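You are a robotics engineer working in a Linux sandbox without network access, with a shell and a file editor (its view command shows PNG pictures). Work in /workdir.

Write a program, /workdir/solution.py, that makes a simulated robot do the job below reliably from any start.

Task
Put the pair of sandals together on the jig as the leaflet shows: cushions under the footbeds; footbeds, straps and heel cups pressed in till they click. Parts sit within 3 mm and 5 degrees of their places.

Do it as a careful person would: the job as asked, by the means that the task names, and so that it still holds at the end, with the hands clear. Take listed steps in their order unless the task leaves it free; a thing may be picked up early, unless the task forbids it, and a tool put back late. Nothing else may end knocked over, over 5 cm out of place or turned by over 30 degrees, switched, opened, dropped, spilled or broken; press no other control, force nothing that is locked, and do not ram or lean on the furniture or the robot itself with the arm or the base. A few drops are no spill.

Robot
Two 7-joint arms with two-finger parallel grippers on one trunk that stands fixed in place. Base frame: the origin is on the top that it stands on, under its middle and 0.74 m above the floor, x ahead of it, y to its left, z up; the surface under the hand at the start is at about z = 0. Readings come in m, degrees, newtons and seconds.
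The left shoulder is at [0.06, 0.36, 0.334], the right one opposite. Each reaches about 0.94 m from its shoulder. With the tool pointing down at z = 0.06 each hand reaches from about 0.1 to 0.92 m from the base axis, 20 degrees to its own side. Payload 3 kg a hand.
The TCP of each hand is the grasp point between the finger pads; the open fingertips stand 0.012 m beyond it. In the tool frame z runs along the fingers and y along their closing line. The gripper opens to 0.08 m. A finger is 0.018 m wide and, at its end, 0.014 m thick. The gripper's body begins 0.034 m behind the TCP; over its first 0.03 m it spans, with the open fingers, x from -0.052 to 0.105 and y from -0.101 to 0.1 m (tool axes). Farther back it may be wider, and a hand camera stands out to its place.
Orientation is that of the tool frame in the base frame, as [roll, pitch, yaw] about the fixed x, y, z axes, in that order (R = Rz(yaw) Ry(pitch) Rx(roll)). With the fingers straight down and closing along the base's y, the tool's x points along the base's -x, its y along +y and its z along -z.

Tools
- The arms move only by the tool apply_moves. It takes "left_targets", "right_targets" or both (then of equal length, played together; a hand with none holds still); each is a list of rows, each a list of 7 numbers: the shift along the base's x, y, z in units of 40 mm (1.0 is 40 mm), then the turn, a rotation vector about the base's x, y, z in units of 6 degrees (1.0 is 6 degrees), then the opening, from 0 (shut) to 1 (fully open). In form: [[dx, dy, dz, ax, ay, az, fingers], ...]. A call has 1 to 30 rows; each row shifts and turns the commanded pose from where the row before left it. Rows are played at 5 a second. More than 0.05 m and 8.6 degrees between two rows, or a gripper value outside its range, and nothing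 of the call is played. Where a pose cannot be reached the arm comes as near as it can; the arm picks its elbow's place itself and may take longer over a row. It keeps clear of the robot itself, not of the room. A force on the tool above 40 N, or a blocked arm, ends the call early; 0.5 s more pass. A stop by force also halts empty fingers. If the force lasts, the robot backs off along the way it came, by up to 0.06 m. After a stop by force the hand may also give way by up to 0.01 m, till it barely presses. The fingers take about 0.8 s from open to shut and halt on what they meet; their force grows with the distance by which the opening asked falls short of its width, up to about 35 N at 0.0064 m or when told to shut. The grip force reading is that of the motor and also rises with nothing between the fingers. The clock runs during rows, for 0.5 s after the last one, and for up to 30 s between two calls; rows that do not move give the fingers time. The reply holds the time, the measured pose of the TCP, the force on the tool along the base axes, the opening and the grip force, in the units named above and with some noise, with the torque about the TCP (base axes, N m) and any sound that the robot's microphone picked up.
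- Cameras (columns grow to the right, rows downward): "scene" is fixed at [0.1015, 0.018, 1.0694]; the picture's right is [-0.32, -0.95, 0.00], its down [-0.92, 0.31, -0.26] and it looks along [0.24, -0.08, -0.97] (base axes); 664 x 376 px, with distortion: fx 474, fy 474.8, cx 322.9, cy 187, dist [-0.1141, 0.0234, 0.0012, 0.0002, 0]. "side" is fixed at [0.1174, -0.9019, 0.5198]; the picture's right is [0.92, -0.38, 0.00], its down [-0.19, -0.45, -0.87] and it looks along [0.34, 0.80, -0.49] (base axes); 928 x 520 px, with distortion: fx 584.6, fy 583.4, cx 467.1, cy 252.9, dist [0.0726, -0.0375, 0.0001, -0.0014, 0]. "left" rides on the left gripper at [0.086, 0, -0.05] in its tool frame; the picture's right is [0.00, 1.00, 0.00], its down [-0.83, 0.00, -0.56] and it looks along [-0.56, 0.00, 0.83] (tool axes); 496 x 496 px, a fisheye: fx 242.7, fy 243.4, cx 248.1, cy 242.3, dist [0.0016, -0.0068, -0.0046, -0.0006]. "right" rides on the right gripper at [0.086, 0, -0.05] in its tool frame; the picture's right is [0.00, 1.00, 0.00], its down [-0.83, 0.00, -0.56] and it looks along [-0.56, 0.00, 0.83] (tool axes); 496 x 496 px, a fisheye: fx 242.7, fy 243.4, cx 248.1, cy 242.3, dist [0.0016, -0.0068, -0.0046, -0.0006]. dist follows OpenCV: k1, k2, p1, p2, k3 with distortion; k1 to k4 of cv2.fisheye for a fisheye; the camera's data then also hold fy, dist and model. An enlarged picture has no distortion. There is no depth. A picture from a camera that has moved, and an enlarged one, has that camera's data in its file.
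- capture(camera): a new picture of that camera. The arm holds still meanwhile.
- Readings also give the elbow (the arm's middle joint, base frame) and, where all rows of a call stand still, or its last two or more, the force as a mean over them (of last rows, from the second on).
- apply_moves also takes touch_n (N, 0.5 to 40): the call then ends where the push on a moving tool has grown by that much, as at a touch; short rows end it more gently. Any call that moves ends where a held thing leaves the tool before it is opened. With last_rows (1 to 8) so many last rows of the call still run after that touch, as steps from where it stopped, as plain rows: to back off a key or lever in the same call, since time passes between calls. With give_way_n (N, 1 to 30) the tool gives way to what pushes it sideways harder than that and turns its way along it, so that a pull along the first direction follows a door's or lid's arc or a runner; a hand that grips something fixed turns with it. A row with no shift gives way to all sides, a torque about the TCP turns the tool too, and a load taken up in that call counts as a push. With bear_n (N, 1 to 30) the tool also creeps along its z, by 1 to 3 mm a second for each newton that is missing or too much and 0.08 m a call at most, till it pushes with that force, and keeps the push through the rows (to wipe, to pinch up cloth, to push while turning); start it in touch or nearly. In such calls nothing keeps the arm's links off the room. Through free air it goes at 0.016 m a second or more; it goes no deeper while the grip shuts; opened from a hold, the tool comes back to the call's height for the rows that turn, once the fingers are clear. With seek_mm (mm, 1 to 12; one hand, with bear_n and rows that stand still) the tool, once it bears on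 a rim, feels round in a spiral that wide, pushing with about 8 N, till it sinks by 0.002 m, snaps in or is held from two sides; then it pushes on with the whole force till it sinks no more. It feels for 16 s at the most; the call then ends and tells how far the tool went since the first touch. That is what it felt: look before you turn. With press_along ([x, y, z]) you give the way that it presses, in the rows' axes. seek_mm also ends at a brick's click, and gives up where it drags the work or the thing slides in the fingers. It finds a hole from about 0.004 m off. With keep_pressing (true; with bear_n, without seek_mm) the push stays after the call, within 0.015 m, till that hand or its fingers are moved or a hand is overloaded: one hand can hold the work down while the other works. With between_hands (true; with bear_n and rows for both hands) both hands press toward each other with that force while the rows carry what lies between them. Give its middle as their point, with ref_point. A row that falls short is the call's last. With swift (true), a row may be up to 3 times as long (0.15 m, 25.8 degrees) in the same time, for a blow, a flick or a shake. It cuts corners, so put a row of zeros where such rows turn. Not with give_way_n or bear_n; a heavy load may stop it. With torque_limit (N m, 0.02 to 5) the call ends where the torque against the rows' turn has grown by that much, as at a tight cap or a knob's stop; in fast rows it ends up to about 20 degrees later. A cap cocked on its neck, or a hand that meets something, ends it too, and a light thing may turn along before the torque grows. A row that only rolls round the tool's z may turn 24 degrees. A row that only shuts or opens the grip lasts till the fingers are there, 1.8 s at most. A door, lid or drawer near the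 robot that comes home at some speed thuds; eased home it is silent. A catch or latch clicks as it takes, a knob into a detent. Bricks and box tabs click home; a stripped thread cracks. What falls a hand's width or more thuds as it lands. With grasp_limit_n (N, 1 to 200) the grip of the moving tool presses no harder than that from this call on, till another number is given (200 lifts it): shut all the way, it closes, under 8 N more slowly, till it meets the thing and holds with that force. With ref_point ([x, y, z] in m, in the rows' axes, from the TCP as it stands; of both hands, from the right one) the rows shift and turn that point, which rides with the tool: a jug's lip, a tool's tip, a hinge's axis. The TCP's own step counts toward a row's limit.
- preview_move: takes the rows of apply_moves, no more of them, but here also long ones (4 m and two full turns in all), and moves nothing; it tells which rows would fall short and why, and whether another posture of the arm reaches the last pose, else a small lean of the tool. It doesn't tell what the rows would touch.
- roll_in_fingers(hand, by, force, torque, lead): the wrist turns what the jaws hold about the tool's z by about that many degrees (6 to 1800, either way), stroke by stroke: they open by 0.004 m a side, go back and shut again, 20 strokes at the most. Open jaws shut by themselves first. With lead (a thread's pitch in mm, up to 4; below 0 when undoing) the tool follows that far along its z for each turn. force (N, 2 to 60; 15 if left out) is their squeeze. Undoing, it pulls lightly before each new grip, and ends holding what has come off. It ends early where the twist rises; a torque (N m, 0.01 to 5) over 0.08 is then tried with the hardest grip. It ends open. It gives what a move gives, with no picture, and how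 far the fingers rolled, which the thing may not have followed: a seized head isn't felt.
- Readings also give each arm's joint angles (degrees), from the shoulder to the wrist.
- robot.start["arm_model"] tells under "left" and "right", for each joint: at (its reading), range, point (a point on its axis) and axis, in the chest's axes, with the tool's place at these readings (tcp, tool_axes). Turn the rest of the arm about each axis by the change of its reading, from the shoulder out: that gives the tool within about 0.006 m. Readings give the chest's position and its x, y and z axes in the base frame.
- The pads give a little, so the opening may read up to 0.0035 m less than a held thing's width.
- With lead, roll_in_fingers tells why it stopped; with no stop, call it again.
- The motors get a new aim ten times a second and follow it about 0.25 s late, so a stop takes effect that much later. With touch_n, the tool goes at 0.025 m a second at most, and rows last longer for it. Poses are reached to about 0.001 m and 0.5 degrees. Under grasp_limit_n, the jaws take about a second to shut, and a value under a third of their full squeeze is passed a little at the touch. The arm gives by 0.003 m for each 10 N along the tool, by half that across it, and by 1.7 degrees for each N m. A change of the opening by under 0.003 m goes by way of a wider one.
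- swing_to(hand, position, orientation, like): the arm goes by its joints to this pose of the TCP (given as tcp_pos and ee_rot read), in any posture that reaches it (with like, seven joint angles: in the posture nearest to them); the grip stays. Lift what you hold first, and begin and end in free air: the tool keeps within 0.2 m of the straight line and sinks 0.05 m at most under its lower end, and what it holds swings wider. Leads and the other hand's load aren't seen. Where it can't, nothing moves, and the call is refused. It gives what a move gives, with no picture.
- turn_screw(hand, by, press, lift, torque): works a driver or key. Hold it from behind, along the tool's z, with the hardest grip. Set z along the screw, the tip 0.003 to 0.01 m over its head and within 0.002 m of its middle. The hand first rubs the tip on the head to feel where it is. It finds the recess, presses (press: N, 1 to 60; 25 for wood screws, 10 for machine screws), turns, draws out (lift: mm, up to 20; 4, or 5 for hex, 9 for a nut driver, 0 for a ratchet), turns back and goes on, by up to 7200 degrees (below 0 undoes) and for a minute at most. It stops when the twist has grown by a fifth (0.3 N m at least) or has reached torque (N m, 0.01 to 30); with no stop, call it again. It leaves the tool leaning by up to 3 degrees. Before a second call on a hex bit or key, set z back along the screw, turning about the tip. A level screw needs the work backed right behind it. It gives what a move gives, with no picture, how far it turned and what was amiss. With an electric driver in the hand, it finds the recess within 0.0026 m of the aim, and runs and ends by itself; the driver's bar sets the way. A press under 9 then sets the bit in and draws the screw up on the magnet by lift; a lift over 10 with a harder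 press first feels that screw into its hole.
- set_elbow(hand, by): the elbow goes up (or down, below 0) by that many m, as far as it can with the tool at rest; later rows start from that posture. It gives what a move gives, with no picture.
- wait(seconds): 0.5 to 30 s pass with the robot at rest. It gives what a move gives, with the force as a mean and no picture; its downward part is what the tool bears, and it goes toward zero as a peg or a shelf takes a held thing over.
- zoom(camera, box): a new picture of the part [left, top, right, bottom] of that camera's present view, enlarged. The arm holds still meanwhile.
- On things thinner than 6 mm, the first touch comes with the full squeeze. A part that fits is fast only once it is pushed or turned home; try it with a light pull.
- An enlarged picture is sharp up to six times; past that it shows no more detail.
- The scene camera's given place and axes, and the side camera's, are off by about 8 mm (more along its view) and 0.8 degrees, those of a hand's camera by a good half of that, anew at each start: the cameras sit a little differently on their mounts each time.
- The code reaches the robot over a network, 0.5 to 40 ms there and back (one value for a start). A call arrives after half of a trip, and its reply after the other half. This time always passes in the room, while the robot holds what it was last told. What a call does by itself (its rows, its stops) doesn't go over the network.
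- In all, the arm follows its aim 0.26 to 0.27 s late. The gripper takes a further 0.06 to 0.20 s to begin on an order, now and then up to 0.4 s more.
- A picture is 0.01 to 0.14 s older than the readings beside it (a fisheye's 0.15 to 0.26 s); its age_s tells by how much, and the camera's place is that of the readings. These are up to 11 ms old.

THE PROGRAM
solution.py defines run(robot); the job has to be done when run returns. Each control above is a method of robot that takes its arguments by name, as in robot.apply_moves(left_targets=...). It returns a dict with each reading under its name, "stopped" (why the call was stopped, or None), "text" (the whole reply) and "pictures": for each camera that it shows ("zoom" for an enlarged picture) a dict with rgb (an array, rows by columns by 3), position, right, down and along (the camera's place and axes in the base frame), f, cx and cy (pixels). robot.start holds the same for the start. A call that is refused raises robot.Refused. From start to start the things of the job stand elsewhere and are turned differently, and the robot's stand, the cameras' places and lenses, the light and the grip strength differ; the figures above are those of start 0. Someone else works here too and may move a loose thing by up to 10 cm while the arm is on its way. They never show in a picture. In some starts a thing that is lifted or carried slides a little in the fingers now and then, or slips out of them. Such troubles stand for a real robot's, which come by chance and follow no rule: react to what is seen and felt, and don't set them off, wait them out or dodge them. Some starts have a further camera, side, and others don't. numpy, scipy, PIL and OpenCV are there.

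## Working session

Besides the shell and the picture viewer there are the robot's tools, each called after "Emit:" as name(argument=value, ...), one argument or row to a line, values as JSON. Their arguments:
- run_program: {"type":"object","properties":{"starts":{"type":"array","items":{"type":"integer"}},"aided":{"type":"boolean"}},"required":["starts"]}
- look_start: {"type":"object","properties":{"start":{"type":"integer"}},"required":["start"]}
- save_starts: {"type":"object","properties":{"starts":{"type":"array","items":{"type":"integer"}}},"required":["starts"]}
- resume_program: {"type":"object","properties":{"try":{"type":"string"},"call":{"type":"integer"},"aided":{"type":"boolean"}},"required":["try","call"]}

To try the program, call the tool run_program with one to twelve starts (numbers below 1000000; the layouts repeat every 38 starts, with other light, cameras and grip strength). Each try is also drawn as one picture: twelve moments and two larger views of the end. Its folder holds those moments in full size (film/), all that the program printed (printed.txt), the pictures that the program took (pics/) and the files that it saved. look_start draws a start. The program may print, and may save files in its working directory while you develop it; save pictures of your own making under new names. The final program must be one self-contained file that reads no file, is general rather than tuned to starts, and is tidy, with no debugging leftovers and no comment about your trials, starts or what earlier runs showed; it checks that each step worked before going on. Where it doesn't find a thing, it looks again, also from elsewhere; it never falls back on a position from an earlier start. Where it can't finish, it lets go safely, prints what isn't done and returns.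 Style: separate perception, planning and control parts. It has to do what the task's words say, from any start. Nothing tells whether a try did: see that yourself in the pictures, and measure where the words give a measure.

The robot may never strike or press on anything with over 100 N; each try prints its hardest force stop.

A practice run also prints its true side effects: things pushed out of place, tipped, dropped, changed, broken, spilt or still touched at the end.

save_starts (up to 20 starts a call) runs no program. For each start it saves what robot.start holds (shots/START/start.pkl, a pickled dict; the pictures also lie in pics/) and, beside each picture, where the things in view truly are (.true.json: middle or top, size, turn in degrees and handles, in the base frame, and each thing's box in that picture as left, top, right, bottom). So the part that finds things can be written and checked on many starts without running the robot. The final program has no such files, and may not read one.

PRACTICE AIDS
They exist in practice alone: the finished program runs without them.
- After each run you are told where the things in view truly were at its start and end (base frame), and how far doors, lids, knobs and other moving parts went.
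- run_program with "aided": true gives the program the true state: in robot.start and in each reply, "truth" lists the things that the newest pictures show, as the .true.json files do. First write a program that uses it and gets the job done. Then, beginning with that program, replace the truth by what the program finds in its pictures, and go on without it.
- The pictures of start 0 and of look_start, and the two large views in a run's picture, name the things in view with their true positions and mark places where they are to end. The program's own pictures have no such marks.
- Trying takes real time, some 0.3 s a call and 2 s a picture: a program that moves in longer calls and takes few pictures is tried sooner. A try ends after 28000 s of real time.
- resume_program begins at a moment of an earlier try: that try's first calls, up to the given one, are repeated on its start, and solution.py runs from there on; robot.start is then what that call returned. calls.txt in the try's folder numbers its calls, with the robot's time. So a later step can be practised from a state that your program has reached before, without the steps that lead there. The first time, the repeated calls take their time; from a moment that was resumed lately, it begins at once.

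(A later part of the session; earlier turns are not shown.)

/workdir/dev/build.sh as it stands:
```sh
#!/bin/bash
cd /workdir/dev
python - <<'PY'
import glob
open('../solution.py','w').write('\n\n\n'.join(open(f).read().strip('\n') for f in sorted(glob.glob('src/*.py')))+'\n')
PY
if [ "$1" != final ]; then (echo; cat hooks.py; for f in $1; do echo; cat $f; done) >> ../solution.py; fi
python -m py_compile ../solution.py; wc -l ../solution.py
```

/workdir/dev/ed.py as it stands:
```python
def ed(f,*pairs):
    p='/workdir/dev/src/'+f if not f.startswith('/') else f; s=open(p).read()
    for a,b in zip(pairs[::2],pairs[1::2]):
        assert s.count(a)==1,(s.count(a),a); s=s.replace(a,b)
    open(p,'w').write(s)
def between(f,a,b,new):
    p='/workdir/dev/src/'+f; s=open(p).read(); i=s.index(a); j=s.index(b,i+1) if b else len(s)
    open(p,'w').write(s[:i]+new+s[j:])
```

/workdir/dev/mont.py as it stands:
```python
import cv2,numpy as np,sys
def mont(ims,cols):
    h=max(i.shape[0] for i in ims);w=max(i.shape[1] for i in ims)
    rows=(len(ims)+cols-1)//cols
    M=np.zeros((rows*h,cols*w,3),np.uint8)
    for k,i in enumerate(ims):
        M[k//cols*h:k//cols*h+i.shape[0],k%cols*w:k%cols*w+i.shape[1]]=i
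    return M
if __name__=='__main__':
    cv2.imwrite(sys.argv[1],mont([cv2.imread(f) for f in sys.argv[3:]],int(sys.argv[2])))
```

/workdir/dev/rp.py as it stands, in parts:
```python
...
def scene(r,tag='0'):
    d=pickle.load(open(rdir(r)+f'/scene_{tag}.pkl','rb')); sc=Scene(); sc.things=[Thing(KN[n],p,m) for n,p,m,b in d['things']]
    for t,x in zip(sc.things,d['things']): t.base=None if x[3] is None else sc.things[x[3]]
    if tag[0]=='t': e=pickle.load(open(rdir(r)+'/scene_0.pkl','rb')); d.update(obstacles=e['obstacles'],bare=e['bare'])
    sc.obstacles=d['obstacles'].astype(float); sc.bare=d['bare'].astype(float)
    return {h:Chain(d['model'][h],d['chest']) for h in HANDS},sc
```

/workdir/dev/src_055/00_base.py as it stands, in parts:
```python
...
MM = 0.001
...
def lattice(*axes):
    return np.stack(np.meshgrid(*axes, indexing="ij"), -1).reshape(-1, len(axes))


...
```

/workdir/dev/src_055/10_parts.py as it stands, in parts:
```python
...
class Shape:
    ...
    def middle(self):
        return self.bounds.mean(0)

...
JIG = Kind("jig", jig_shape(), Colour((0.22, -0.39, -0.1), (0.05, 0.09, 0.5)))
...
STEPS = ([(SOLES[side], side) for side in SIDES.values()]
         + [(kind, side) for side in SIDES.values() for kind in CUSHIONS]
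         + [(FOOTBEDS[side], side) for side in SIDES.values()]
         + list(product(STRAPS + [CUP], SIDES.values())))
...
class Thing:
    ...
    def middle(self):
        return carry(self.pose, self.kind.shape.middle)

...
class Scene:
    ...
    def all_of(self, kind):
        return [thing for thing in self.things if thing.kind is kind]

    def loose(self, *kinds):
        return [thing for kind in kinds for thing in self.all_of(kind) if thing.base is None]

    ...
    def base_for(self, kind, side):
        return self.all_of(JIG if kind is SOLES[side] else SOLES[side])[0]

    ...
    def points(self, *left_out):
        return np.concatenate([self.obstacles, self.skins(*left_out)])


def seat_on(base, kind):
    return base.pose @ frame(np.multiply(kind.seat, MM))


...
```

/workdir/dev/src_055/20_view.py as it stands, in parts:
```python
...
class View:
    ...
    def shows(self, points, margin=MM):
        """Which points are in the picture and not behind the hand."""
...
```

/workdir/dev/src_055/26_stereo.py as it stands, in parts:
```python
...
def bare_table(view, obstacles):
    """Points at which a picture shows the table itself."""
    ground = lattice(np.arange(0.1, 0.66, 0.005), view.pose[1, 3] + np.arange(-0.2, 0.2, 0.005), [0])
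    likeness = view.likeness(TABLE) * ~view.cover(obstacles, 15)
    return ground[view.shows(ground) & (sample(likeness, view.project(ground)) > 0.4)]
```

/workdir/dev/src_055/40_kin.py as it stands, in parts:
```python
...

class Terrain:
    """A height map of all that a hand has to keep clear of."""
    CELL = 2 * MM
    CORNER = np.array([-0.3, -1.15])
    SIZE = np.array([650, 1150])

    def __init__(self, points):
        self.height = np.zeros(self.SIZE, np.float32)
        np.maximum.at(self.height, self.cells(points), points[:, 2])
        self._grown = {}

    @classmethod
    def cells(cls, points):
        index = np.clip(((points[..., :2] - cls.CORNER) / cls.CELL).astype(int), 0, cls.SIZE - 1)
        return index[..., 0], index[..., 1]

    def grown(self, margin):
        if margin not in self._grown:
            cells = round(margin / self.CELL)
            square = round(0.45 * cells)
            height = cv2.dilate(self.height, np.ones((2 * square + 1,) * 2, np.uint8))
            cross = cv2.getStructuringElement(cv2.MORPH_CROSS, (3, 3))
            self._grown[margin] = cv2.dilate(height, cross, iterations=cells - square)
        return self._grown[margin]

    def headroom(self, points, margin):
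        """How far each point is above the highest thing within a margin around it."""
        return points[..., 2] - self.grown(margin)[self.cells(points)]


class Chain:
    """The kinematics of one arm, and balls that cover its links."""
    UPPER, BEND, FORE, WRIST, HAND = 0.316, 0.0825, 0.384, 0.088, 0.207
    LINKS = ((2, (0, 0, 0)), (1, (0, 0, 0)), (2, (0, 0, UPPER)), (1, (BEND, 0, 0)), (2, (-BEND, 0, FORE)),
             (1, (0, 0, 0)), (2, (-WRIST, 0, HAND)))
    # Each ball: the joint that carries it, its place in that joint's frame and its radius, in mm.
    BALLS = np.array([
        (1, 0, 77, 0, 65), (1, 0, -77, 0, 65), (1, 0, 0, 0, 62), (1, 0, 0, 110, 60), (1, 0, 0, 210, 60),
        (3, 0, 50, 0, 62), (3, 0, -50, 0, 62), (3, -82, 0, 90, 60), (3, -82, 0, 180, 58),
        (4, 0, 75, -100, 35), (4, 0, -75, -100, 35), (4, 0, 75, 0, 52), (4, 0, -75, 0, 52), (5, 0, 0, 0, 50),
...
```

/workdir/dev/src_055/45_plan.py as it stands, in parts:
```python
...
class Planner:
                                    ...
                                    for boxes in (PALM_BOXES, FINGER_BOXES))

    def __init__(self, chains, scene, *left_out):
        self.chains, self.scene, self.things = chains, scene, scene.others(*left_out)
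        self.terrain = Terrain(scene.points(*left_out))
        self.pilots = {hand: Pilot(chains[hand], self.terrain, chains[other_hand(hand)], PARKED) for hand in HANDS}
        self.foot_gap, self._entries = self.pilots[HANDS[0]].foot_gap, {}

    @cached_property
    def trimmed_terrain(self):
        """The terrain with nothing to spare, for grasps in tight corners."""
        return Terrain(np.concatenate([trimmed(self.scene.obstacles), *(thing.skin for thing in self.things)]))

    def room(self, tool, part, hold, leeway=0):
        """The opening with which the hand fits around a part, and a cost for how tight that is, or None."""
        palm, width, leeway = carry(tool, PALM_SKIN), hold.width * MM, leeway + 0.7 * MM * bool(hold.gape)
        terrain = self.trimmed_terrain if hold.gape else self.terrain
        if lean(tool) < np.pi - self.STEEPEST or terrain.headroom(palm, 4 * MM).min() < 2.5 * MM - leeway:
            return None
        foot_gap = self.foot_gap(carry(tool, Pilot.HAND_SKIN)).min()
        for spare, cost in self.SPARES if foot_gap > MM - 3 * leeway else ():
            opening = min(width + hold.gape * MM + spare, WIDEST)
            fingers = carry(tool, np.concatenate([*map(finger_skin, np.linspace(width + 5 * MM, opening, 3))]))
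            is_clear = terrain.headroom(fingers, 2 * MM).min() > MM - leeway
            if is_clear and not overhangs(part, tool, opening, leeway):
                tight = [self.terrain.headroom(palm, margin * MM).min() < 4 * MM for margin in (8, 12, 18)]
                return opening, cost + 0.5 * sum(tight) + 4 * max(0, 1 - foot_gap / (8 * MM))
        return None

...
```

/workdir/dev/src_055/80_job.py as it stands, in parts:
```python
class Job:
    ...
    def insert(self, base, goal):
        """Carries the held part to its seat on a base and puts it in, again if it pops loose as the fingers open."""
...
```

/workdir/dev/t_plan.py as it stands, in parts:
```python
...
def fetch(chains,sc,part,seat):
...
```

```bash
cd /workdir; for f in runs/04[0-9]*/dev.txt runs/05*/dev.txt; do python - "$f" <<'E'
import sys
L=open(sys.argv[1]).read().split('\n'); last=''
for i,l in enumerate(L):
    if ' pick ' in l and 'SETBACK' not in l: last=l
    if 'met something' in l:
        t=[x for x in L[max(0,i-3):i] if 'TOUCH' in x or 'force' in x]
        print(sys.argv[1][5:-8],last[:140],'|',(t[-1][:170] if t else ''))
E
done | tail -40; cd dev; ./build.sh
```

```text
040_start74   639.9 pick right toe strap at [ 0.47 -0.61  0.02] lean 0 hold [ 0  0 41] w16 tilt 14 cost 7.5 lift 0.050 |   666.8     apply 8x [  0.6  -1.1 -35.2] f0 {'touch_n': 6} [0.3375, -0.3428, 0.1011] F [-0.6, -1.0, 1.0] op 0.0156 row 8 (right hand): TOUCH  
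040_start74   862.1 pick right heel cup at [ 0.43 -0.32  0.03] lean 0 hold [-27   0  42] w4 tilt 40 cost 11.2 lift 0.050 |   886.2     apply 11x [ -0.    0.6 -54.4] f0 {'touch_n': 6} [0.2106, -0.4728, 0.096] F [0.1, -0.7, -0.2] op 0.0054 row 11 (right hand): TOUCH  
042_start61   601.0 pick left ankle strap at [ 0.48 -0.02  0.03] lean 0 hold [ 0.  0. 26.] w54 tilt 0 cost 1.1 lift 0.070 |   631.1     apply 12x [  0.2   0.8 -55.2] f0 {'touch_n': 6} [0.3033, -0.0825, 0.0823] F [0.4, 0.1, -0.4] op 0.0527 row 12 (left hand): TOUCH  
042_start65   631.5 pick right heel cup at [0.35 0.38 0.03] lean 0 hold [-6  0 29] w52 tilt 0 cost 2.4 lift 0.053 |   642.5     apply 5x [  0.   -0.1 -20.9] f66 {'touch_n': 6} [0.3617, 0.3815, 0.0481] F [-0.4, 0.3, -0.6] op 0.0657 row 4 (right hand): TOUCH  
043_start67   492.1 pick right toe strap at [ 0.44 -0.45  0.02] lean 0 hold [ 0.  0. 24.] w71 tilt 0 cost 1.4 lift 0.054 |   503.0     apply 7x [  0.1   0.2 -34.7] f80 {'touch_n': 6} [0.436, -0.4442, 0.0506] F [0.0, 0.3, 0.6] op 0.0799 row 7 (right hand): TOUCH  
044_start70  1130.3 pick right heel cushion at [ 0.54 -0.33  0.01] lean 0 hold [0. 0. 6.] w28 tilt 0 cost 7.4 lift 0.050 |  1156.4     apply 4x [  0.3   0.8 -19.9] f42 {'touch_n': 6} [0.5407, -0.3288, 0.0214] F [-0.9, -0.1, 0.5] op 0.0422 row 4 (right hand): TOUCH  
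044_start70  1247.0 pick right heel cushion at [ 0.54 -0.33  0.01] lean 0 hold [0. 0. 6.] w28 tilt 0 cost 8.6 lift 0.050 |  1271.6     apply 5x [ -0.9  -0.1 -20.7] f42 {'touch_n': 6} [0.5397, -0.3275, 0.0211] F [-0.5, 0.5, 0.1] op 0.0422 row 5 (right hand): TOUCH  
044_start72   444.1 pick right ball cushion at [0.28 0.38 0.  ] lean 0 hold [0. 0. 6.] w36 tilt 0 cost 2.8 lift 0.059 |   460.0     apply 5x [ -0.1   0.5 -20.5] f50 {'touch_n': 6} [0.2858, 0.3836, 0.0201] F [1.0, -0.1, 0.0] op 0.0497 row 5 (right hand): TOUCH  
044_start72   511.3 pick left heel cushion at [ 0.32 -0.3   0.01] lean 0 hold [0. 0. 6.] w28 tilt 0 cost 1.5 lift 0.050 |   527.0     apply 4x [  0.2   0.5 -19.5] f42 {'touch_n': 6} [0.324, -0.3049, 0.0213] F [-1.1, 0.7, 0.3] op 0.0425 row 4 (left hand): TOUCH  
044_start72   528.0 pick left heel cushion at [ 0.33 -0.3   0.  ] lean 0 hold [0. 0. 6.] w28 tilt 0 cost 2.6 lift 0.050 |   535.8     apply 4x [  0.1  -0.8 -19.2] f42 {'touch_n': 6} [0.3245, -0.3048, 0.0213] F [0.3, 0.4, 0.1] op 0.0425 row 4 (left hand): TOUCH  
045_start70   618.9 pick right ball cushion at [ 0.54 -0.33  0.  ] lean 0 hold [0. 0. 6.] w36 tilt 0 cost 1.2 lift 0.050 |   635.2     apply 4x [  0.7  -0.8 -19.4] f50 {'touch_n': 6} [0.5397, -0.3302, 0.021] F [-0.6, -0.8, 1.1] op 0.0499 row 4 (right hand): TOUCH  
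045_start79   597.9 pick left ball cushion at [0.06 0.15 0.  ] lean 0 hold [0. 0. 6.] w36 tilt 0 cost 11.5 lift 0.070 | 
045_start79   848.6 pick left heel cushion at [ 0.18 -0.21  0.01] lean 0 hold [0. 0. 6.] w28 tilt 14 cost 3.6 lift 0.050 |   860.8     apply 6x [  0.9  -0.  -30. ] f42 {'touch_n': 6} [0.1801, -0.2123, 0.0514] F [0.7, 0.5, 0.2] op 0.0419 row 6 (left hand): TOUCH  
054_start3  |   200.2     apply 16x [ -0.5  -0.4 -79.9] f80 {'touch_n': 6} [0.4756, -0.1269, 0.056] F [-0.3, 1.0, 0.0] op 0.0801 row 11 (right hand): TOUCH  
055_start132   257.9 pick left ball cushion at [ 0.49 -0.06  0.  ] lean 0 hold [0. 0. 6.] w36 tilt 0 cost 1.0 lift 0.050 |   267.7     apply 4x [ -0.7   0.7 -19.9] f50 {'touch_n': 6} [0.491, -0.0552, 0.0298] F [0.1, 0.3, -0.1] op 0.0501 row 4 (left hand): TOUCH  
055_start145   577.1 pick left toe strap at [0.66 0.08 0.02] lean 0 hold [  0. -17.  40.] w16 tilt 32 cost 18.5 lift 0.140 |   623.1     apply 12x [ -0.1   0.2 -59. ] f0 {'touch_n': 6} [0.2827, 0.0492, 0.0668] F [0.0, -0.6, 1.5] op 0.0152 row 12 (left hand): TOUCH  
055_start208   252.0 pick left ball cushion at [ 0.49 -0.05  0.  ] lean 0 hold [0. 0. 6.] w36 tilt 0 cost 1.0 lift 0.050 |   260.6     apply 5x [ -0.1  -0.6 -20.9] f50 {'touch_n': 6} [0.4918, -0.0543, 0.0302] F [-0.8, 0.4, 0.3] op 0.0504 row 4 (left hand): TOUCH  
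055_start31   234.8 pick right left sole at [ 0.33 -0.09  0.04] lean 23 hold [-22.   1.  12.] w61 tilt 23 cost 5.7 lift 0.078 |   281.6     apply 5x [ -1.    0.3 -20.8] f75 {'touch_n': 6} [0.3051, -0.0891, 0.0477] F [0.6, 3.1, 1.9] op 0.0753 row 5 (right hand): TOUCH  
055_start31   282.7 pick left left sole at [ 0.33 -0.09  0.04] lean 23 hold [-56   0  12] w65 tilt 23 cost 8.6 lift 0.077 |   305.7     apply 4x [  0.6   0.9 -19.3] f79 {'touch_n': 6} [0.2695, -0.0903, 0.0542] F [-0.7, 2.0, 1.6] op 0.0798 row 4 (left hand): TOUCH  
2493 ../solution.py
```

Emit:
run_program(
  starts=[237,232],
  aided=true,
)

```text
start 237: the program ran to its end; ended at 847 s after 788 calls; force stops 0; side effects: none; picture: runs/057_start237/film.png
truly, at the start (base frame, m): sandal jig middle [0.335, -0.29, 0.016], turned -90.0 degrees; left sandal sole middle [0.325, -0.112, 0.014], turned 0.0 degrees; heel cushion middle [0.435, 0.129, 0.005], turned -171.0 degrees; ball cushion middle [0.408, 0.054, 0.005], turned 56.0 degrees; right sandal sole middle [0.32, -0.464, 0.014], turned 4.0 degrees; heel cushion middle [0.156, -0.479, 0.005], turned -59.0 degrees; ball cushion middle [0.137, -0.684, 0.005], turned -149.0 degrees; left footbed middle [0.35, -0.021, 0.004], turned 0.0 degrees; toe strap middle [0.523, 0.025, 0.022], turned -49.0 degrees; instep strap middle [0.475, -0.1, 0.028], turned 130.0 degrees; ankle strap middle [0.482, -0.178, 0.032], turned -7.0 degrees; heel cup middle [0.321, 0.081, 0.026], turned 161.0 degrees; right footbed middle [0.353, -0.618, 0.004], turned 77.0 degrees; toe strap middle [0.499, -0.523, 0.022], turned -98.0 degrees; instep strap middle [0.597, -0.523, 0.028], turned 45.0 degrees; ankle strap middle [0.493,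 -0.301, 0.032], turned 12.0 degrees
truly, at the end (base frame, m): sandal jig middle [0.335, -0.29, 0.016], turned -90.0 degrees; left sandal sole middle [0.343, -0.233, 0.035], turned 0.0 degrees; heel cushion middle [0.285, -0.234, 0.036], turned 129.0 degrees; ball cushion middle [0.382, -0.232, 0.036], turned 26.0 degrees; right sandal sole middle [0.345, -0.346, 0.035], turned 0.0 degrees; heel cushion middle [0.287, -0.347, 0.036], turned 61.0 degrees; ball cushion middle [0.385, -0.347, 0.036], turned 17.0 degrees; left footbed middle [0.343, -0.233, 0.045], turned 0.0 degrees; toe strap middle [0.385, -0.232, 0.052], turned 0.0 degrees; instep strap middle [0.343, -0.233, 0.058], turned -180.0 degrees; ankle strap middle [0.303, -0.233, 0.062], turned 0.0 degrees; heel cup middle [0.265, -0.233, 0.056], turned 1.0 degrees; right footbed middle [0.345, -0.346, 0.045], turned 0.0 degrees; toe strap middle [0.387, -0.346, 0.052], turned 0.0 degrees; instep strap middle [0.345, -0.346, 0.058], turned 180.0 degrees; ankle strap middle [0.305, -0.346, 0.062], turned 0.0 degrees
Both sandals are together.

start 232: the program ran to its end; ended at 1076 s after 865 calls; force stops 0; side effects: none; picture: runs/057_start232/film.png
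truly, at the start (base frame, m): sandal jig middle [0.285, -0.19, 0.016], turned -90.0 degrees; left sandal sole middle [0.262, -0.009, 0.014], turned -1.0 degrees; heel cushion middle [0.398, -0.046, 0.005], turned -12.0 degrees; ball cushion middle [0.318, 0.182, 0.005], turned -67.0 degrees; right sandal sole middle [0.235, -0.37, 0.014], turned -2.0 degrees; heel cushion middle [0.45, -0.431, 0.005], turned -179.0 degrees; ball cushion middle [0.11, -0.55, 0.005], turned -26.0 degrees; left footbed middle [0.142, 0.134, 0.004], turned 172.0 degrees; toe strap middle [0.398, 0.149, 0.022], turned -144.0 degrees; instep strap middle [0.442, 0.015, 0.028], turned -3.0 degrees; ankle strap middle [0.437, -0.139, 0.032], turned -3.0 degrees; heel cup middle [0.492, 0.114, 0.026], turned 127.0 degrees; right footbed middle [0.256, -0.506, 0.004], turned -5.0 degrees; toe strap middle [0.423, -0.52, 0.022], turned 97.0 degrees; instep strap middle [0.571, -0.552, 0.028], turned 128.0 degrees; ankle strap middle [0.434, -0.265, 0.032], turned 7.0 degrees
truly, at the end (base frame, m): sandal jig middle [0.285, -0.19, 0.016], turned -90.0 degrees; left sandal sole middle [0.293, -0.134, 0.035], turned 1.0 degrees; heel cushion middle [0.235, -0.133, 0.036], turned -103.0 degrees; ball cushion middle [0.333, -0.132, 0.036], turned -8.0 degrees; right sandal sole middle [0.292, -0.245, 0.035], turned 0.0 degrees; heel cushion middle [0.235, -0.246, 0.036], turned 33.0 degrees; ball cushion middle [0.333, -0.245, 0.036], turned -177.0 degrees; left footbed middle [0.294, -0.134, 0.045], turned 1.0 degrees; toe strap middle [0.335, -0.133, 0.052], turned -180.0 degrees; instep strap middle [0.293, -0.133, 0.058], turned 1.0 degrees; ankle strap middle [0.253, -0.134, 0.062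], turned 0.0 degrees; heel cup middle [0.215, -0.134, 0.056], turned 0.0 degrees; right footbed middle [0.293, -0.245, 0.045], turned 0.0 degrees; toe strap middle [0.334, -0.245, 0.052], turned -180.0 degrees; instep strap middle [0.292, -0.245, 0.058], turned 0.0 degrees; ankle strap middle [0.252, -0.245, 0.062], turned 1.0 degrees
Trying again: the left sole slipped out of the fingers.
Trying again: the right sole slipped out of the fingers.
Trying again: the hand met something on its way down.
Trying again: the heel cup slipped out of the fingers.
Both sandals are together.
```

```bash
cd /workdir; grep -B14 -A3 "met something" runs/057_start232/dev.txt | cut -c1-220; grep " pick .*heel cup" runs/057_start237/dev.txt; grep -B12 "met something" runs/055_start208/dev.txt | cut -c1-220; cd dev; cat > t_i.py <<'E'
from rp import *
import matplotlib; matplotlib.use('Agg')
import matplotlib.pyplot as plt
E
python -c "import matplotlib" ; python - <<'E'
import sys; sys.path.insert(0,'/workdir/dev')
from rp import *
ims=[]
for r,c in (('057_start237',(0.321,0.081)),('057_start232',(0.318,0.182)),('055_start208',(0.491,-0.055))):
    ch,sc=scene(r)
    T=Terrain(sc.points())
    g=lattice(c[0]+np.arange(.15,-.15,-.002),c[1]+np.arange(.15,-.15,-.002),[0])
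    H=T.height[T.cells(g)].reshape(150,150)
    im=cv2.applyColorMap(np.uint8(np.clip(H/0.08,0,1)*255),cv2.COLORMAP_JET); im[H==0]=0
    bare=(cKDTree(sc.bare).query(g)[0]<.004).reshape(150,150); im[(H==0)&bare]=70
    ims.append(cv2.resize(im,None,fx=3.4,fy=3.4,interpolation=0))
cv2.imwrite('/tmp/h.png',np.hstack(ims))
E
```

```text
  489.3     apply 2x [ 0.  0. 49.] f42  [0.2356, -0.1348, 0.1034] F [0.2, -1.2, 0.7] op 0.0423   
  490.3   #40 sits heel cushion e0.77 c0.84 s0.79 d [0.3 0.6 0.2 0.2 0.1 0. ] TRUE-err [-0.5 -0.5  0.5] yaw 0.0 tilt 0.2/0 
  490.3 step ======== ball cushion -1 real 523 cpu 184
  490.3 pick right ball cushion at [0.32 0.18 0.  ] lean 0 hold [0. 0. 6.] w36 tilt 0 cost 1.7 lift 0.050
  494.0     swing   [0.4001, -0.0747, 0.2323] F [-0.2, 0.1, -0.8] op 0.0423   [  47.    8.    6.  124.   -4.   49. -102.]
  497.1     swing   [0.4385, 0.3601, 0.6278] F [0.3, 0.3, -0.1] op 0.0423   [  2. -25.  -1. 100.  -1. 105.   1.]
  499.3     swing   [0.4703, 0.0948, 0.2181] F [0.0, -0.3, -0.3] op 0.08   [ 44.  18.   4. 112.  -4.  50. -62.]
  500.5     swing   [0.3174, 0.1825, 0.0658] F [-0.4, -0.4, -0.6] op 0.08   [ 59.  33.   5. 116.  -6.  32. -81.]
  501.7     apply 1x [0. 0. 0.] f50  [0.3179, 0.1822, 0.0658] F [-0.2, 0.0, 1.1] op 0.0501   
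  502.7   #41 track ball cushion e0.89 c0.94 s1.00 d [0.5 0.4 0.3 0.  0.  0. ] TRUE-err [ 0.2  0.6 -0.3] yaw 0.0 tilt 0.0/0 
  504.7     apply 6x [  0.3   0.4 -29.6] f50 {'touch_n': 6} [0.3177, 0.182, 0.0365] F [0.6, 0.8, -0.4] op 0.0501   
  505.7   #42 track ball cushion e0.89 c0.95 s1.00 d [-0.1 -0.1  0.2  0.   0.   0. ] TRUE-err [ 0.   0.4 -0.2] yaw 0.0 tilt 0.0/0 
  507.6     apply 5x [  0.4   0.4 -20.1] f50 {'touch_n': 6} [0.3194, 0.1833, 0.0189] F [0.7, -0.5, 0.3] op 0.0498 row 5 (right hand): TOUCH  
  508.6     apply 2x [ 0.   0.  46.9] f50  [0.3172, 0.1838, 0.0664] F [-0.6, -0.3, 0.2] op 0.0499   
  508.6 SETBACK in pick : the hand met something on its way down [ 58.  33.   7. 115.  -6.  32. -81.]
  508.6 pick right ball cushion at [0.32 0.18 0.01] lean 0 hold [0. 0. 6.] w36 tilt 0 cost 2.7 lift 0.050
  512.3     swing   [0.3177, 0.1829, 0.0663] F [0.0, 0.5, -0.6] op 0.0499   [ 63.  33.   1. 116.  -2.  32. -54.]
  513.4   #43 track ball cushion e0.88 c0.95 s1.00 d [ 0.1 -0.1 -0.   0.   0.   0. ] TRUE-err [ 0.1  0.3 -0.2] yaw 0.0 tilt 0.0/0 
  699.2 pick left heel cup at [0.32 0.08 0.03] lean 0 hold [-27   0  42] w4 tilt 0 cost 7.2 lift 0.059
  735.3 pick left heel cup at [ 0.42 -0.05  0.03] lean 0 hold [-6  0 29] w52 tilt 0 cost 3.1 lift 0.053
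  771.6 pick right heel cup at [ 0.46 -0.64  0.03] lean 0 hold [-6  0 29] w52 tilt 0 cost 9.6 lift 0.053
  248.8     apply 1x [0. 0. 0.] f42  [0.2197, -0.171, 0.056] F [0.1, -0.4, -0.2] op 0.042   
  251.0     apply 3x [ 0.  0. 52.] f42  [0.2194, -0.1706, 0.1074] F [-1.1, 0.1, -1.3] op 0.042   
  252.0   #26 sits heel cushion e0.82 c0.87 s0.84 d [ 0.2  0.2  0.4  0.  -0.2  0. ] TRUE-err [0.1 0.1 1.3] yaw 0.0 tilt 0.3/0 
  252.0 step ======== ball cushion -1 real 308 cpu 56
  252.0 pick left ball cushion at [ 0.49 -0.05  0.  ] lean 0 hold [0. 0. 6.] w36 tilt 0 cost 1.0 lift 0.050
  254.3     swing   [0.492, -0.0537, 0.0662] F [0.5, -0.1, 0.4] op 0.042   [ 48.  32.  -4. 116.   5.  32.  55.]
  255.3     apply 1x [0. 0. 0.] f50  [0.491, -0.0542, 0.0653] F [0.2, -0.4, -0.3] op 0.0504   
  256.3   #27 track ball cushion e0.87 c0.95 s1.00 d [-0.4 -0.6  0.4  0.   0.   0. ] TRUE-err [ 0.2  0.2 -0.1] yaw 0.0 tilt 0.0/0 
  258.2     apply 6x [  0.1  -0.5 -29. ] f50 {'touch_n': 6} [0.4913, -0.0545, 0.0371] F [-0.1, 0.2, -1.1] op 0.0504   
  259.2   #28 track ball cushion e0.88 c0.94 s1.00 d [ 0.2 -0.   0.1  0.   0.   0. ] TRUE-err [ 0.4  0.1 -0.1] yaw 0.0 tilt 0.0/0 
  260.6     apply 5x [ -0.1  -0.6 -20.9] f50 {'touch_n': 6} [0.4918, -0.0543, 0.0302] F [-0.8, 0.4, 0.3] op 0.0504 row 4 (left hand): TOUCH  
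  261.5     apply 2x [ 0.   0.  35.2] f50  [0.4913, -0.0552, 0.0649] F [0.1, 0.5, -0.2] op 0.0504   
  261.5 SETBACK in pick : the hand met something on its way down [ 48.  33.  -4. 116.   5.  32.  56.]Traceback (most recent call last):
  File "<string>", line 1, in <module>
    import matplotlib
ModuleNotFoundError: No module named 'matplotlib'
```

View /tmp/h.png

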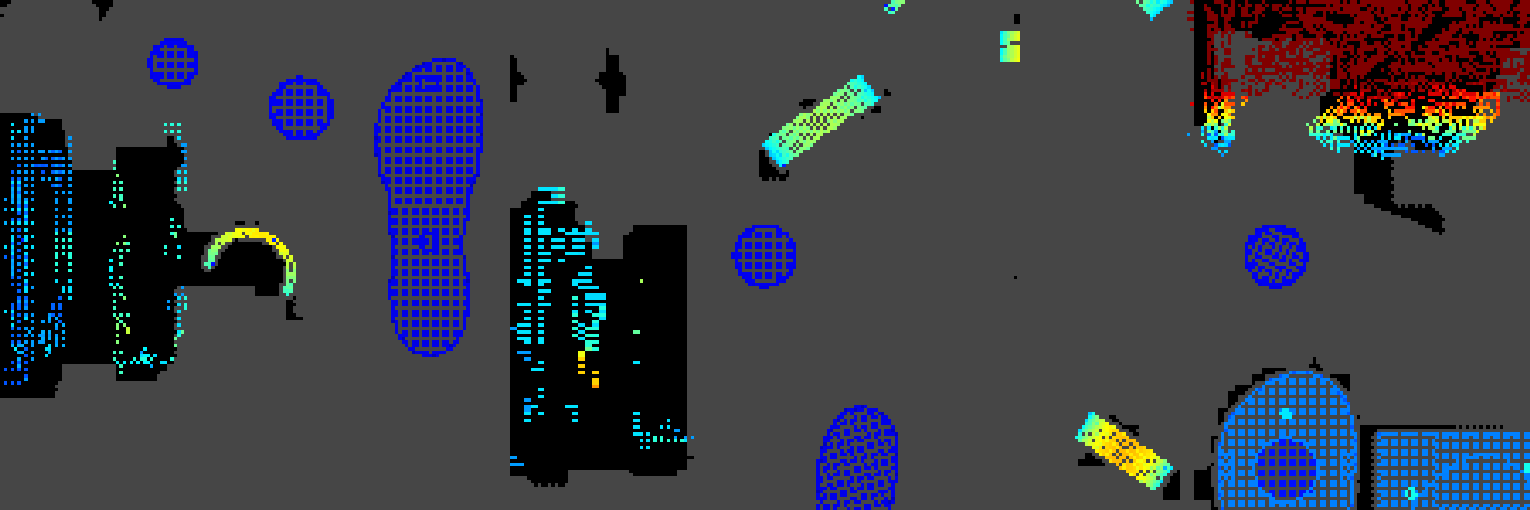

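```bash
cd /workdir/dev; sed -n '1,/def search_near/p' src/70_scout.py | head -150; ls ../runs/*/scene_0.pkl | awk -F/ '{print $3}' | tail -90 | tr '\n' ' '
```

```text
# ======================================================================================================================
# The job
# ======================================================================================================================


def merit(match, edges=0.5):
    """How convincing a match is, or nothing where it doesn't show the part."""
    return match.edges + 0.5 * match.colour if match.edges > edges and match.colour > 0.55 and match.sight > 0.4 else 0


class Scout:
    """Takes the cameras around and keeps the scene up to date with what they show."""
    STRIPS = (-0.2, -0.4, 0.0, -0.6, 0.2, -0.8, 0.4, -1.0, 0.6, 0.8, 1.0)
    AROUND_JIG = 0.55

    def __init__(self, mover, scene):
        self.mover, self.scene = mover, scene
        self.outlooks = []

    def go_to_strip(self, y, width=0.28):
        hand = "left" if y > 0.05 else "right"
        self.mover.take_turn(hand)
        self.mover.arm.grip(WIDEST)
        self.mover.go(*self.mover.planner().station(hand, y))
        return np.array([0.36, y, 0]), (0.8, width)

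    def go_to_outlook(self, point, distance, hands=HANDS):
        """Brings a camera to bear on a point, from another side than the last times."""
        planner = self.mover.planner()
        for hand in sorted(hands, key=lambda name: name != self.mover.arm.hand):
            postures, costs = planner.outlook(hand, point, distance, self.outlooks[-4:])
            if len(postures):
                self.mover.take_turn(hand)
                self.mover.arm.grip(WIDEST)
                self.mover.go(postures, costs)
                self.outlooks.append(self.mover.arm.tool)
                return
        raise Setback("no camera can be brought to a place")

    def strips(self):
        """The strips of the table that are worth a look: all of them till the jig is found, then those around it."""
        for jig in self.scene.all_of(JIG):
            return sorted(y for y in self.STRIPS if abs(y - jig.middle[1]) < self.AROUND_JIG)
        return self.STRIPS

    def get_bearings(self):
        """Finds the jig, learns how the cameras sit, maps all that stands around and finds the parts."""
        taken, self.scene.obstacles = {}, back_wall(self.scene.obstacles)
        while ahead := [y for y in self.strips() if y not in taken]:
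            area, arm = self.go_to_strip(ahead[0]), self.mover.arm
            views = taken[ahead[0]] = [arm.view()]
            arm.eye.cast = colour_cast([first for first, *_ in taken.values() if first.eye is arm.eye])
            for shift in ((-0.04, 0, 0), (0.04, -0.04 * np.sign(ahead[0] - arm.chain.shoulder[1]), 0)):
                if self.scene.lacking(JIG):
                    self.discover(views[-1], [JIG], *area, loose=play(8, 8, 8, 0, 0, 8))
                arm.move(frame(shift) @ arm.tool)
                views.append(arm.view())
        if self.scene.lacking(JIG):
            raise Setback("the jig wasn't found")
        self.map_obstacles(taken.values())
        for hand in HANDS:
            self.calibrate(hand)
        self.map_obstacles(taken.values())
        self.survey(KINDS)

    def map_obstacles(self, groups):
        points = standing(np.concatenate([relief(views) for views in groups]))
        for chain in self.mover.chains.values():
            points = points[(length((points - chain.shoulder)[:, :2]) > 0.12) | (points[:, 2] < 0.06)]
        self.scene.obstacles = np.concatenate([points, back_wall(points)])
        self.scene.bare = np.concatenate([bare_table(views[0], points) for views in groups])
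        for thing in self.scene.things:
            self.account_for(thing)

    def account_for(self, thing):
        """Takes a thing's own points out of the obstacles."""
        scene, skin = self.scene, thing.skin
        near = cKDTree(skin[:, :2]).query(scene.obstacles[:, :2], distance_upper_bound=16 * MM)[0] < np.inf
        scene.obstacles = scene.obstacles[~near | (scene.obstacles[:, 2] > skin[:, 2].max() + 0.04)]
        scene.bare = np.concatenate([scene.bare, thinned(skin * (1, 1, 0), 4 * MM)])

    def calibrate(self, hand):
        """Learns how a camera sits on its hand, from pictures of the jig from several sides."""
        jig, arm, views = self.scene.all_of(JIG)[0], self.mover.arms[hand], []
        for distance in (0.3, 0.27, 0.36, 0.27, 0.3, 0.33, 0.24, 0.38, 0.3, 0.25):
            with suppress(Setback):
                self.go_to_outlook(jig.middle, distance, [hand])
                views.append(arm.view(jig))
                if not arm.eye.cast.any():
                    arm.eye.cast = colour_cast([arm.view()])
            if len(views) >= 5:
                arm.eye.correction = np.eye(4)
                match = align(views, jig, [], play(10, 10, 0.3, 0, 0, 3), 14 * MM,
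                              mount_play=play(6, 6, 6, 0.7, 0.7, 0.7))
                if match.edges > 0.28:
                    jig.pose = match.pose
                    return
        raise Setback("the jig's pictures don't agree with each other")

    def survey(self, kinds):
        """Looks for parts from above and then, while some are missing, from aslant and from lower down."""
        def missing():
            return [kind for kind in kinds if self.scene.lacking(kind)]

        for width, y in product((0.28, 0.76), self.strips()):
            if wanted := kinds if width < 0.3 else missing():
                with suppress(Setback):
                    area = self.go_to_strip(y, width)
                    self.discover(self.mover.arm.view(), wanted, *area)
        points = lattice((0.12, 0.4, 0.62), self.strips(), [0])
        for point in points[np.argsort(np.abs(points[:, 1] - self.scene.all_of(JIG)[0].middle[1]))]:
            if missing():
                with suppress(Setback):
                    self.search_near(point, missing())

    def discover(self, view, kinds, middle, size, loose=play(5, 5, 0.5, 0, 0, 8)):
        """Searches an area of a picture for things that rest on the table, and checks each in an enlarged picture."""
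        for kind in kinds:
            tried = []
            for score, pose in Search(view, kind, middle, size).proposals(rests(kind)):
                guess = Thing(kind, pose)
                if score < 0.55 or len(tried) == 3 or any(length(guess.middle - place) < 0.03 for place in tried):
                    continue
                if self.stands_apart(guess):
                    tried.append(guess.middle)
                    self.examine(guess, loose)

    def stands_apart(self, thing):
        core = carry(thing.pose, thing.kind.shape.core)
        return (Terrain(self.scene.skins()).headroom(core, 2 * MM) < np.minimum(core[:, 2], -MM)).mean() < 0.2

    def examine(self, guess, loose):
        view = self.mover.arm.view(guess, 20 * MM)
        rivals = next((pair.values() for pair in (SOLES, FOOTBEDS) if guess.kind in pair.values()), [guess.kind])
        found = [Thing(kind, match.pose, merit(match) - 0.05 * (lean(match.pose) > 0.5)) for kind in rivals
                 for match in Search(view, kind, guess.middle).matches(self.scene.things, loose)
                 if merit(match, 0.62 if self.scene.is_cluttered(guess) else 0.5)]
        best = max(filter(self.stands_apart, found), key=lambda thing: thing.merit, default=None)
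        if best and stands_out([view], best, self.scene.things):
            best.pose[2, 3] *= best.kind is not JIG
            self.admit(best)

    def admit(self, thing):
        self.scene.add(thing)
        if thing in self.scene.things:
            self.account_for(thing)

    def search_near(self, point, kinds):
032_start8 038_start38 038_start39 038_start41 038_start42 038_start43 038_start47 038_start48 038_start49 038_start50 038_start51 038_start52 038_start74 039_start74 040_start74 041_start39 042_start45 042_start54 042_start56 042_start58 042_start60 042_start61 042_start62 042_start64 042_start65 042_start66 042_start71 042_start73 043_start40 043_start44 043_start46 043_start53 043_start55 043_start57 043_start59 043_start63 043_start67 043_start68 043_start74 043_start77 044_start69 044_start70 044_start72 044_start75 044_start79 044_start81 045_start70 045_start79 045_start82 045_start83 045_start84 045_start85 046_start86 046_start87 046_start88 046_start89 049_start148 049_start151 049_start153 049_start154 049_start158 049_start159 049_start160 049_start164 049_start167 049_start168 049_start169 049_start188 052_start107 052_start132 052_start145 052_start183 052_start208 052_start94 054_start0 054_start1 054_start2 054_start3 054_start4 054_start6 054_start7 054_start8 055_start107 055_start132 055_start145 055_start183 055_start208 055_start31 057_start232 057_start237 
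```

```bash
cd /workdir/dev; cat ed.py; head -20 data.py; cat > t_j.py <<'E'
from t_plan import *
import json
def plan(s):
    chains,sc=scene(s); o=[]
    for kind,side in STEPS:
        base=sc.base_for(kind,side); seat=seat_on(base,kind); parts=sc.loose(kind)
        if not parts: o.append('.'); continue
        part=max(parts,key=lambda p:p.middle[1]); m=part.middle[:2].round(2); o.append(f'{kind.name}@{m}='+fetch(chains,sc,part,seat))
        part.pose=seat; part.base=base
    return s,o
if __name__=='__main__':
    from multiprocessing import Pool
    R={}
    for p in sorted(glob.glob('/workdir/runs/0[345]*/scene_0.pkl')):
        r=p.split('/')[3]
        if int(r[:3])>=38: R[int(r.split('start')[1])%38]=r
    print(len(R))
    with Pool() as P: out=dict(P.map(plan,list(R.values()),1))
    json.dump(out,open(sys.argv[1],'w'))
E
nproc; ./build.sh final; time OMP_NUM_THREADS=1 timeout 560 python t_j.py /tmp/plan_old.json
```

```text
def ed(f,*pairs):
    p='/workdir/dev/src/'+f if not f.startswith('/') else f; s=open(p).read()
    for a,b in zip(pairs[::2],pairs[1::2]):
        assert s.count(a)==1,(s.count(a),a); s=s.replace(a,b)
    open(p,'w').write(s)
def between(f,a,b,new):
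    p='/workdir/dev/src/'+f; s=open(p).read(); i=s.index(a); j=s.index(b,i+1) if b else len(s)
    open(p,'w').write(s[:i]+new+s[j:])
from load import *
from truth import truth
import pickle
KN={k.name:k for k in [JIG]+[s[0] for s in STEPS]}
def tkind(n): return KN.get(n.replace('sandal ',''))
def tpose(t):
    k=tkind(t['name']); R=turn(2,(t['yaw']+(90 if k is JIG else 0))*DEG)
    p=frame(np.array(t['centre'])-R@k.shape.middle,R)
    if abs(p[2,3])<.0012: p[2,3]=0
    return p
def dataset(s):
    L=pickle.load(open(f'/workdir/runs/018_start{s}/log.pkl','rb')); eyes={h:Eye() for h in HANDS}; V=[]
    for l in L:
        v=View(l['pic'],eyes[l['hand']],l['tool'],.08); v.tag=l['tag']; v.hand=l['hand']; v.q=l['q']; V.append(v)
    return V,eyes,[(tkind(t['name']),tpose(t)) for t in truth(s)]
SETS=(5,11,16,25,27,36)
def overlay(v,things,others=(),up=1,text=''):
    im=cv2.resize(v.rgb[...,::-1],None,fx=up,fy=up,interpolation=cv2.INTER_CUBIC)
    for t in things:
        tr=trace_edges(v,t,[o for o in others if o is not t],max(.5*MM,1.3*v.pixel_size(t.middle)))
2
2371 ../solution.py
38
real	4m35.363s
user	8m51.946s
sys	0m3.043s
```

```bash
cd /workdir/dev; python - <<'E'
from ed import *
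ed('40_kin.py',
'''class Terrain:
''','''def highest_around(height, margin):
    """For each cell of a height map, the greatest height within a margin around it."""
    cells = round(margin / Terrain.CELL)
    square = round(0.45 * cells)
    height = cv2.dilate(height, np.ones((2 * square + 1,) * 2, np.uint8))
    return cv2.dilate(height, cv2.getStructuringElement(cv2.MORPH_CROSS, (3, 3)), iterations=cells - square)


class Terrain:
''',
'''            cells = round(margin / self.CELL)
            square = round(0.45 * cells)
            height = cv2.dilate(self.height, np.ones((2 * square + 1,) * 2, np.uint8))
            cross = cv2.getStructuringElement(cv2.MORPH_CROSS, (3, 3))
            self._grown[margin] = cv2.dilate(height, cross, iterations=cells - square)
''','''            self._grown[margin] = highest_around(self.height, margin)
''',
'''class Chain:
''','''class SuspectedTerrain(Terrain):
    """What may stand where dark or blank faces gave no points: between points, and near them if no table shows."""

    def __init__(self, obstacles, bare):
        super().__init__(obstacles[obstacles[:, 2] < 0.2])
        near, hidden = highest_around(self.height, 36 * MM), Terrain(bare + Z).grown(8 * MM) == 0
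        hidden[:self.cells(bare)[0].min()] = False
        self.height = np.maximum(-highest_around(-near, 40 * MM), np.float32(0.05 * (hidden & (near > 0))))


class Chain:
''')
ed('45_plan.py',
'''    def room(self, tool, part, hold, leeway=0):
''','''    @cached_property
    def suspected_terrain(self):
        return SuspectedTerrain(self.scene.obstacles, self.scene.bare)

    def suspicion(self, skin):
        """A cost for going where something may stand that wasn't mapped."""
        return 2 * sum(self.suspected_terrain.headroom(skin, margin * MM).min() < 0 for margin in (2, 6, 10))

    def room(self, tool, part, hold, leeway=0):
''',
'''                return opening, cost + 0.5 * sum(tight)''','''                cost += 0 if hold.gape else self.suspicion(np.r_[palm, fingers])
                return opening, cost + 0.5 * sum(tight)''')
E
./build.sh final; python - <<'E'
import sys,time; sys.path.insert(0,'/workdir/dev')
from rp import *
ims=[]
for r in ('057_start237','057_start232','055_start208','044_start72','042_start65','045_start70'):
    ch,sc=scene(r); t=time.time()
    T=SuspectedTerrain(sc.obstacles,sc.bare); print(time.time()-t)
    j=sc.all_of(JIG)[0].middle
    g=lattice(np.arange(.78,-.02,-.002),j[1]+np.arange(.55,-.55,-.002),[0])
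    H=np.maximum(T.height,Terrain(sc.points()).height)[T.cells(g)].reshape(400,-1)
    im=cv2.applyColorMap(np.uint8(np.clip(H/0.12,0,1)*255),cv2.COLORMAP_JET); im[H==0]=50
    ims.append(im[:,:550])
cv2.imwrite('/tmp/h.png',np.vstack([np.hstack(ims[:3]),np.hstack(ims[3:])]))
E
```

```text
2394 ../solution.py
0.02292919158935547
0.01577305793762207
0.014386892318725586
0.013934612274169922
0.014491558074951172
0.013796329498291016
```

View /tmp/h.png

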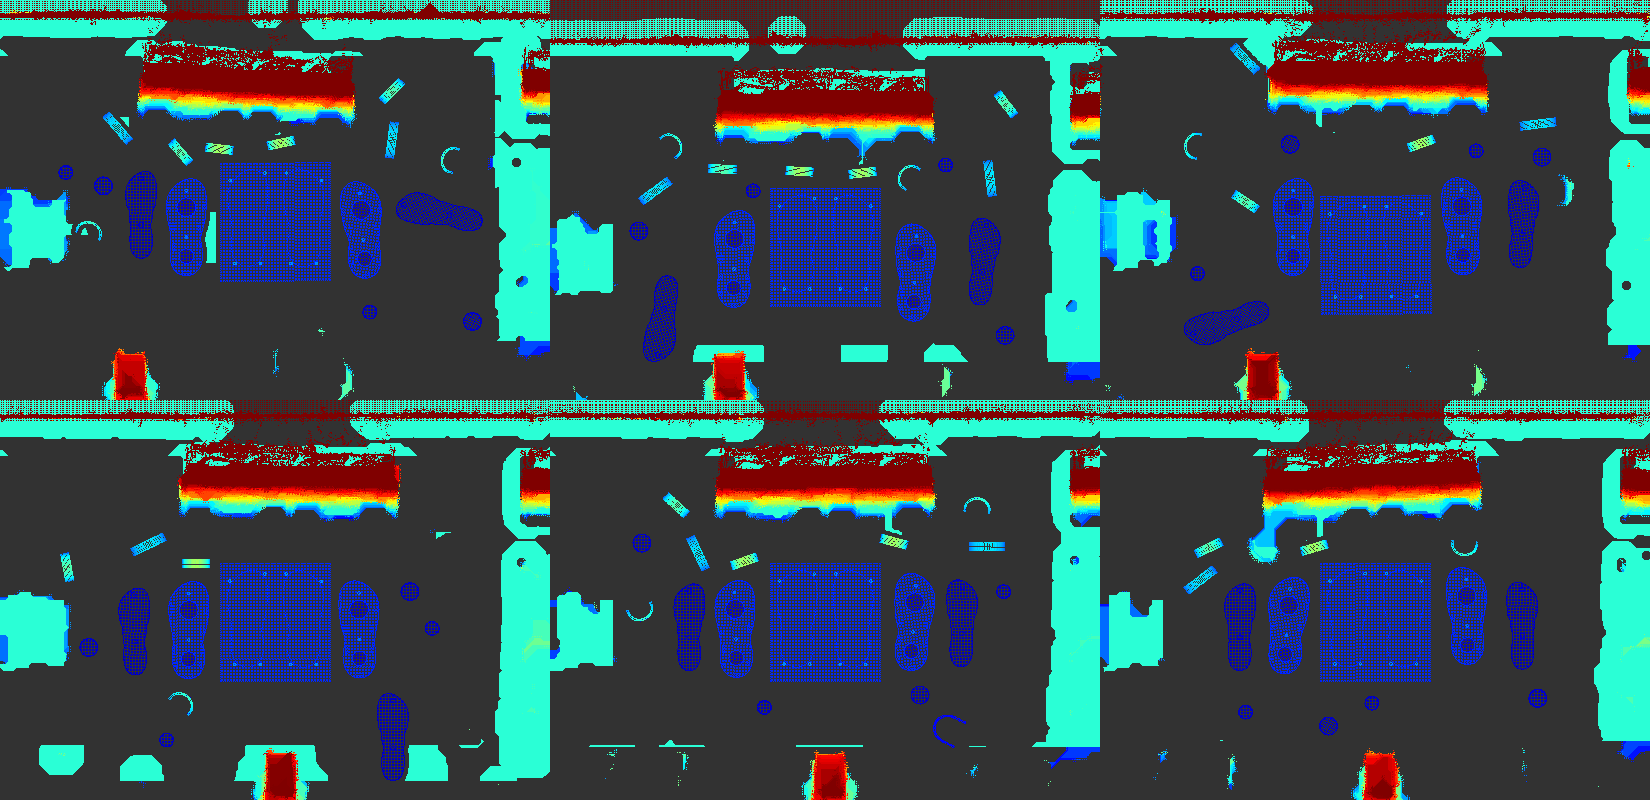

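```bash
cd /workdir/dev; python - <<'E'
from ed import *
between('40_kin.py','class SuspectedTerrain','class Chain:','''class SuspectedTerrain(Terrain):
    """What may stand where dark or blank faces gave no points: between points, and near them if no table shows."""
    CLUTTER_HEIGHT = 56 * MM

    def __init__(self, obstacles, bare):
        super().__init__(obstacles[obstacles[:, 2] < 0.2])
        xs = self.CORNER[0] + self.CELL * np.arange(self.SIZE[0])
        shown = Terrain(bare + Z)
        shown.height[(xs < SURVEYED[0]) | (xs > SURVEYED[1])] = 1
        near, hidden = highest_around(self.height, 36 * MM), highest_around(1 - shown.grown(22 * MM), 14 * MM)
        self.height = np.maximum(-highest_around(-near, 40 * MM), self.CLUTTER_HEIGHT * hidden * (near > 0))


''')
ed('26_stereo.py','lattice(np.arange(0.1, 0.66, 0.005), view','lattice(np.arange(*SURVEYED, 0.005), view')
E
sed -n 1,40p src/00_base.py; head -8 src/26_stereo.py; head -12 src/40_kin.py
```

```text
"""Puts a pair of sandals together on their jig, in the order of the leaflet.

The file has these parts: geometry, the models of the parts, perception (pictures to poses and obstacles),
planning (grasps, postures and ways), control (the robot's calls) and the job that ties them together.
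Lengths are in metres, angles in radians and poses are 4 x 4 matrices in the base frame, unless said otherwise.
"""
from collections import namedtuple
from contextlib import contextmanager, suppress
from dataclasses import dataclass
from functools import cached_property, partial
from itertools import islice, product

import cv2
import numpy as np
from scipy.interpolate import CubicSpline
from scipy.ndimage import label
from scipy.sparse.csgraph import dijkstra
from scipy.spatial import cKDTree
from scipy.spatial.transform import Rotation

MM = 0.001
DEG = np.pi / 180
HANDS = ("left", "right")
X, Y, Z = np.eye(3)

# ======================================================================================================================
# Geometry
# ======================================================================================================================


def turn(axis, angle):
    """Rotation matrices about the x (0), y (1) or z (2) axis, one for each angle."""
    angle = np.asarray(angle, float)
    i, j = (axis + 1) % 3, (axis + 2) % 3
    matrix = np.zeros(angle.shape + (3, 3))
    matrix[..., axis, axis] = 1
    matrix[..., i, i] = matrix[..., j, j] = np.cos(angle)
    matrix[..., j, i] = np.sin(angle)
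    matrix[..., i, j] = -np.sin(angle)
    return matrix


def relief(views):
    """Points on all that stands up from the table, from pictures taken a few centimetres apart.

    The pictures are laid on level planes, one height after the other; a point lies where they agree best.
    """
    lens, fine = views[0].pose[:3, 3], 8
# ======================================================================================================================
# Planning
# ======================================================================================================================


def highest_around(height, margin):
    """For each cell of a height map, the greatest height within a margin around it."""
    cells = round(margin / Terrain.CELL)
    square = round(0.45 * cells)
    height = cv2.dilate(height, np.ones((2 * square + 1,) * 2, np.uint8))
    return cv2.dilate(height, cv2.getStructuringElement(cv2.MORPH_CROSS, (3, 3)), iterations=cells - square)
```

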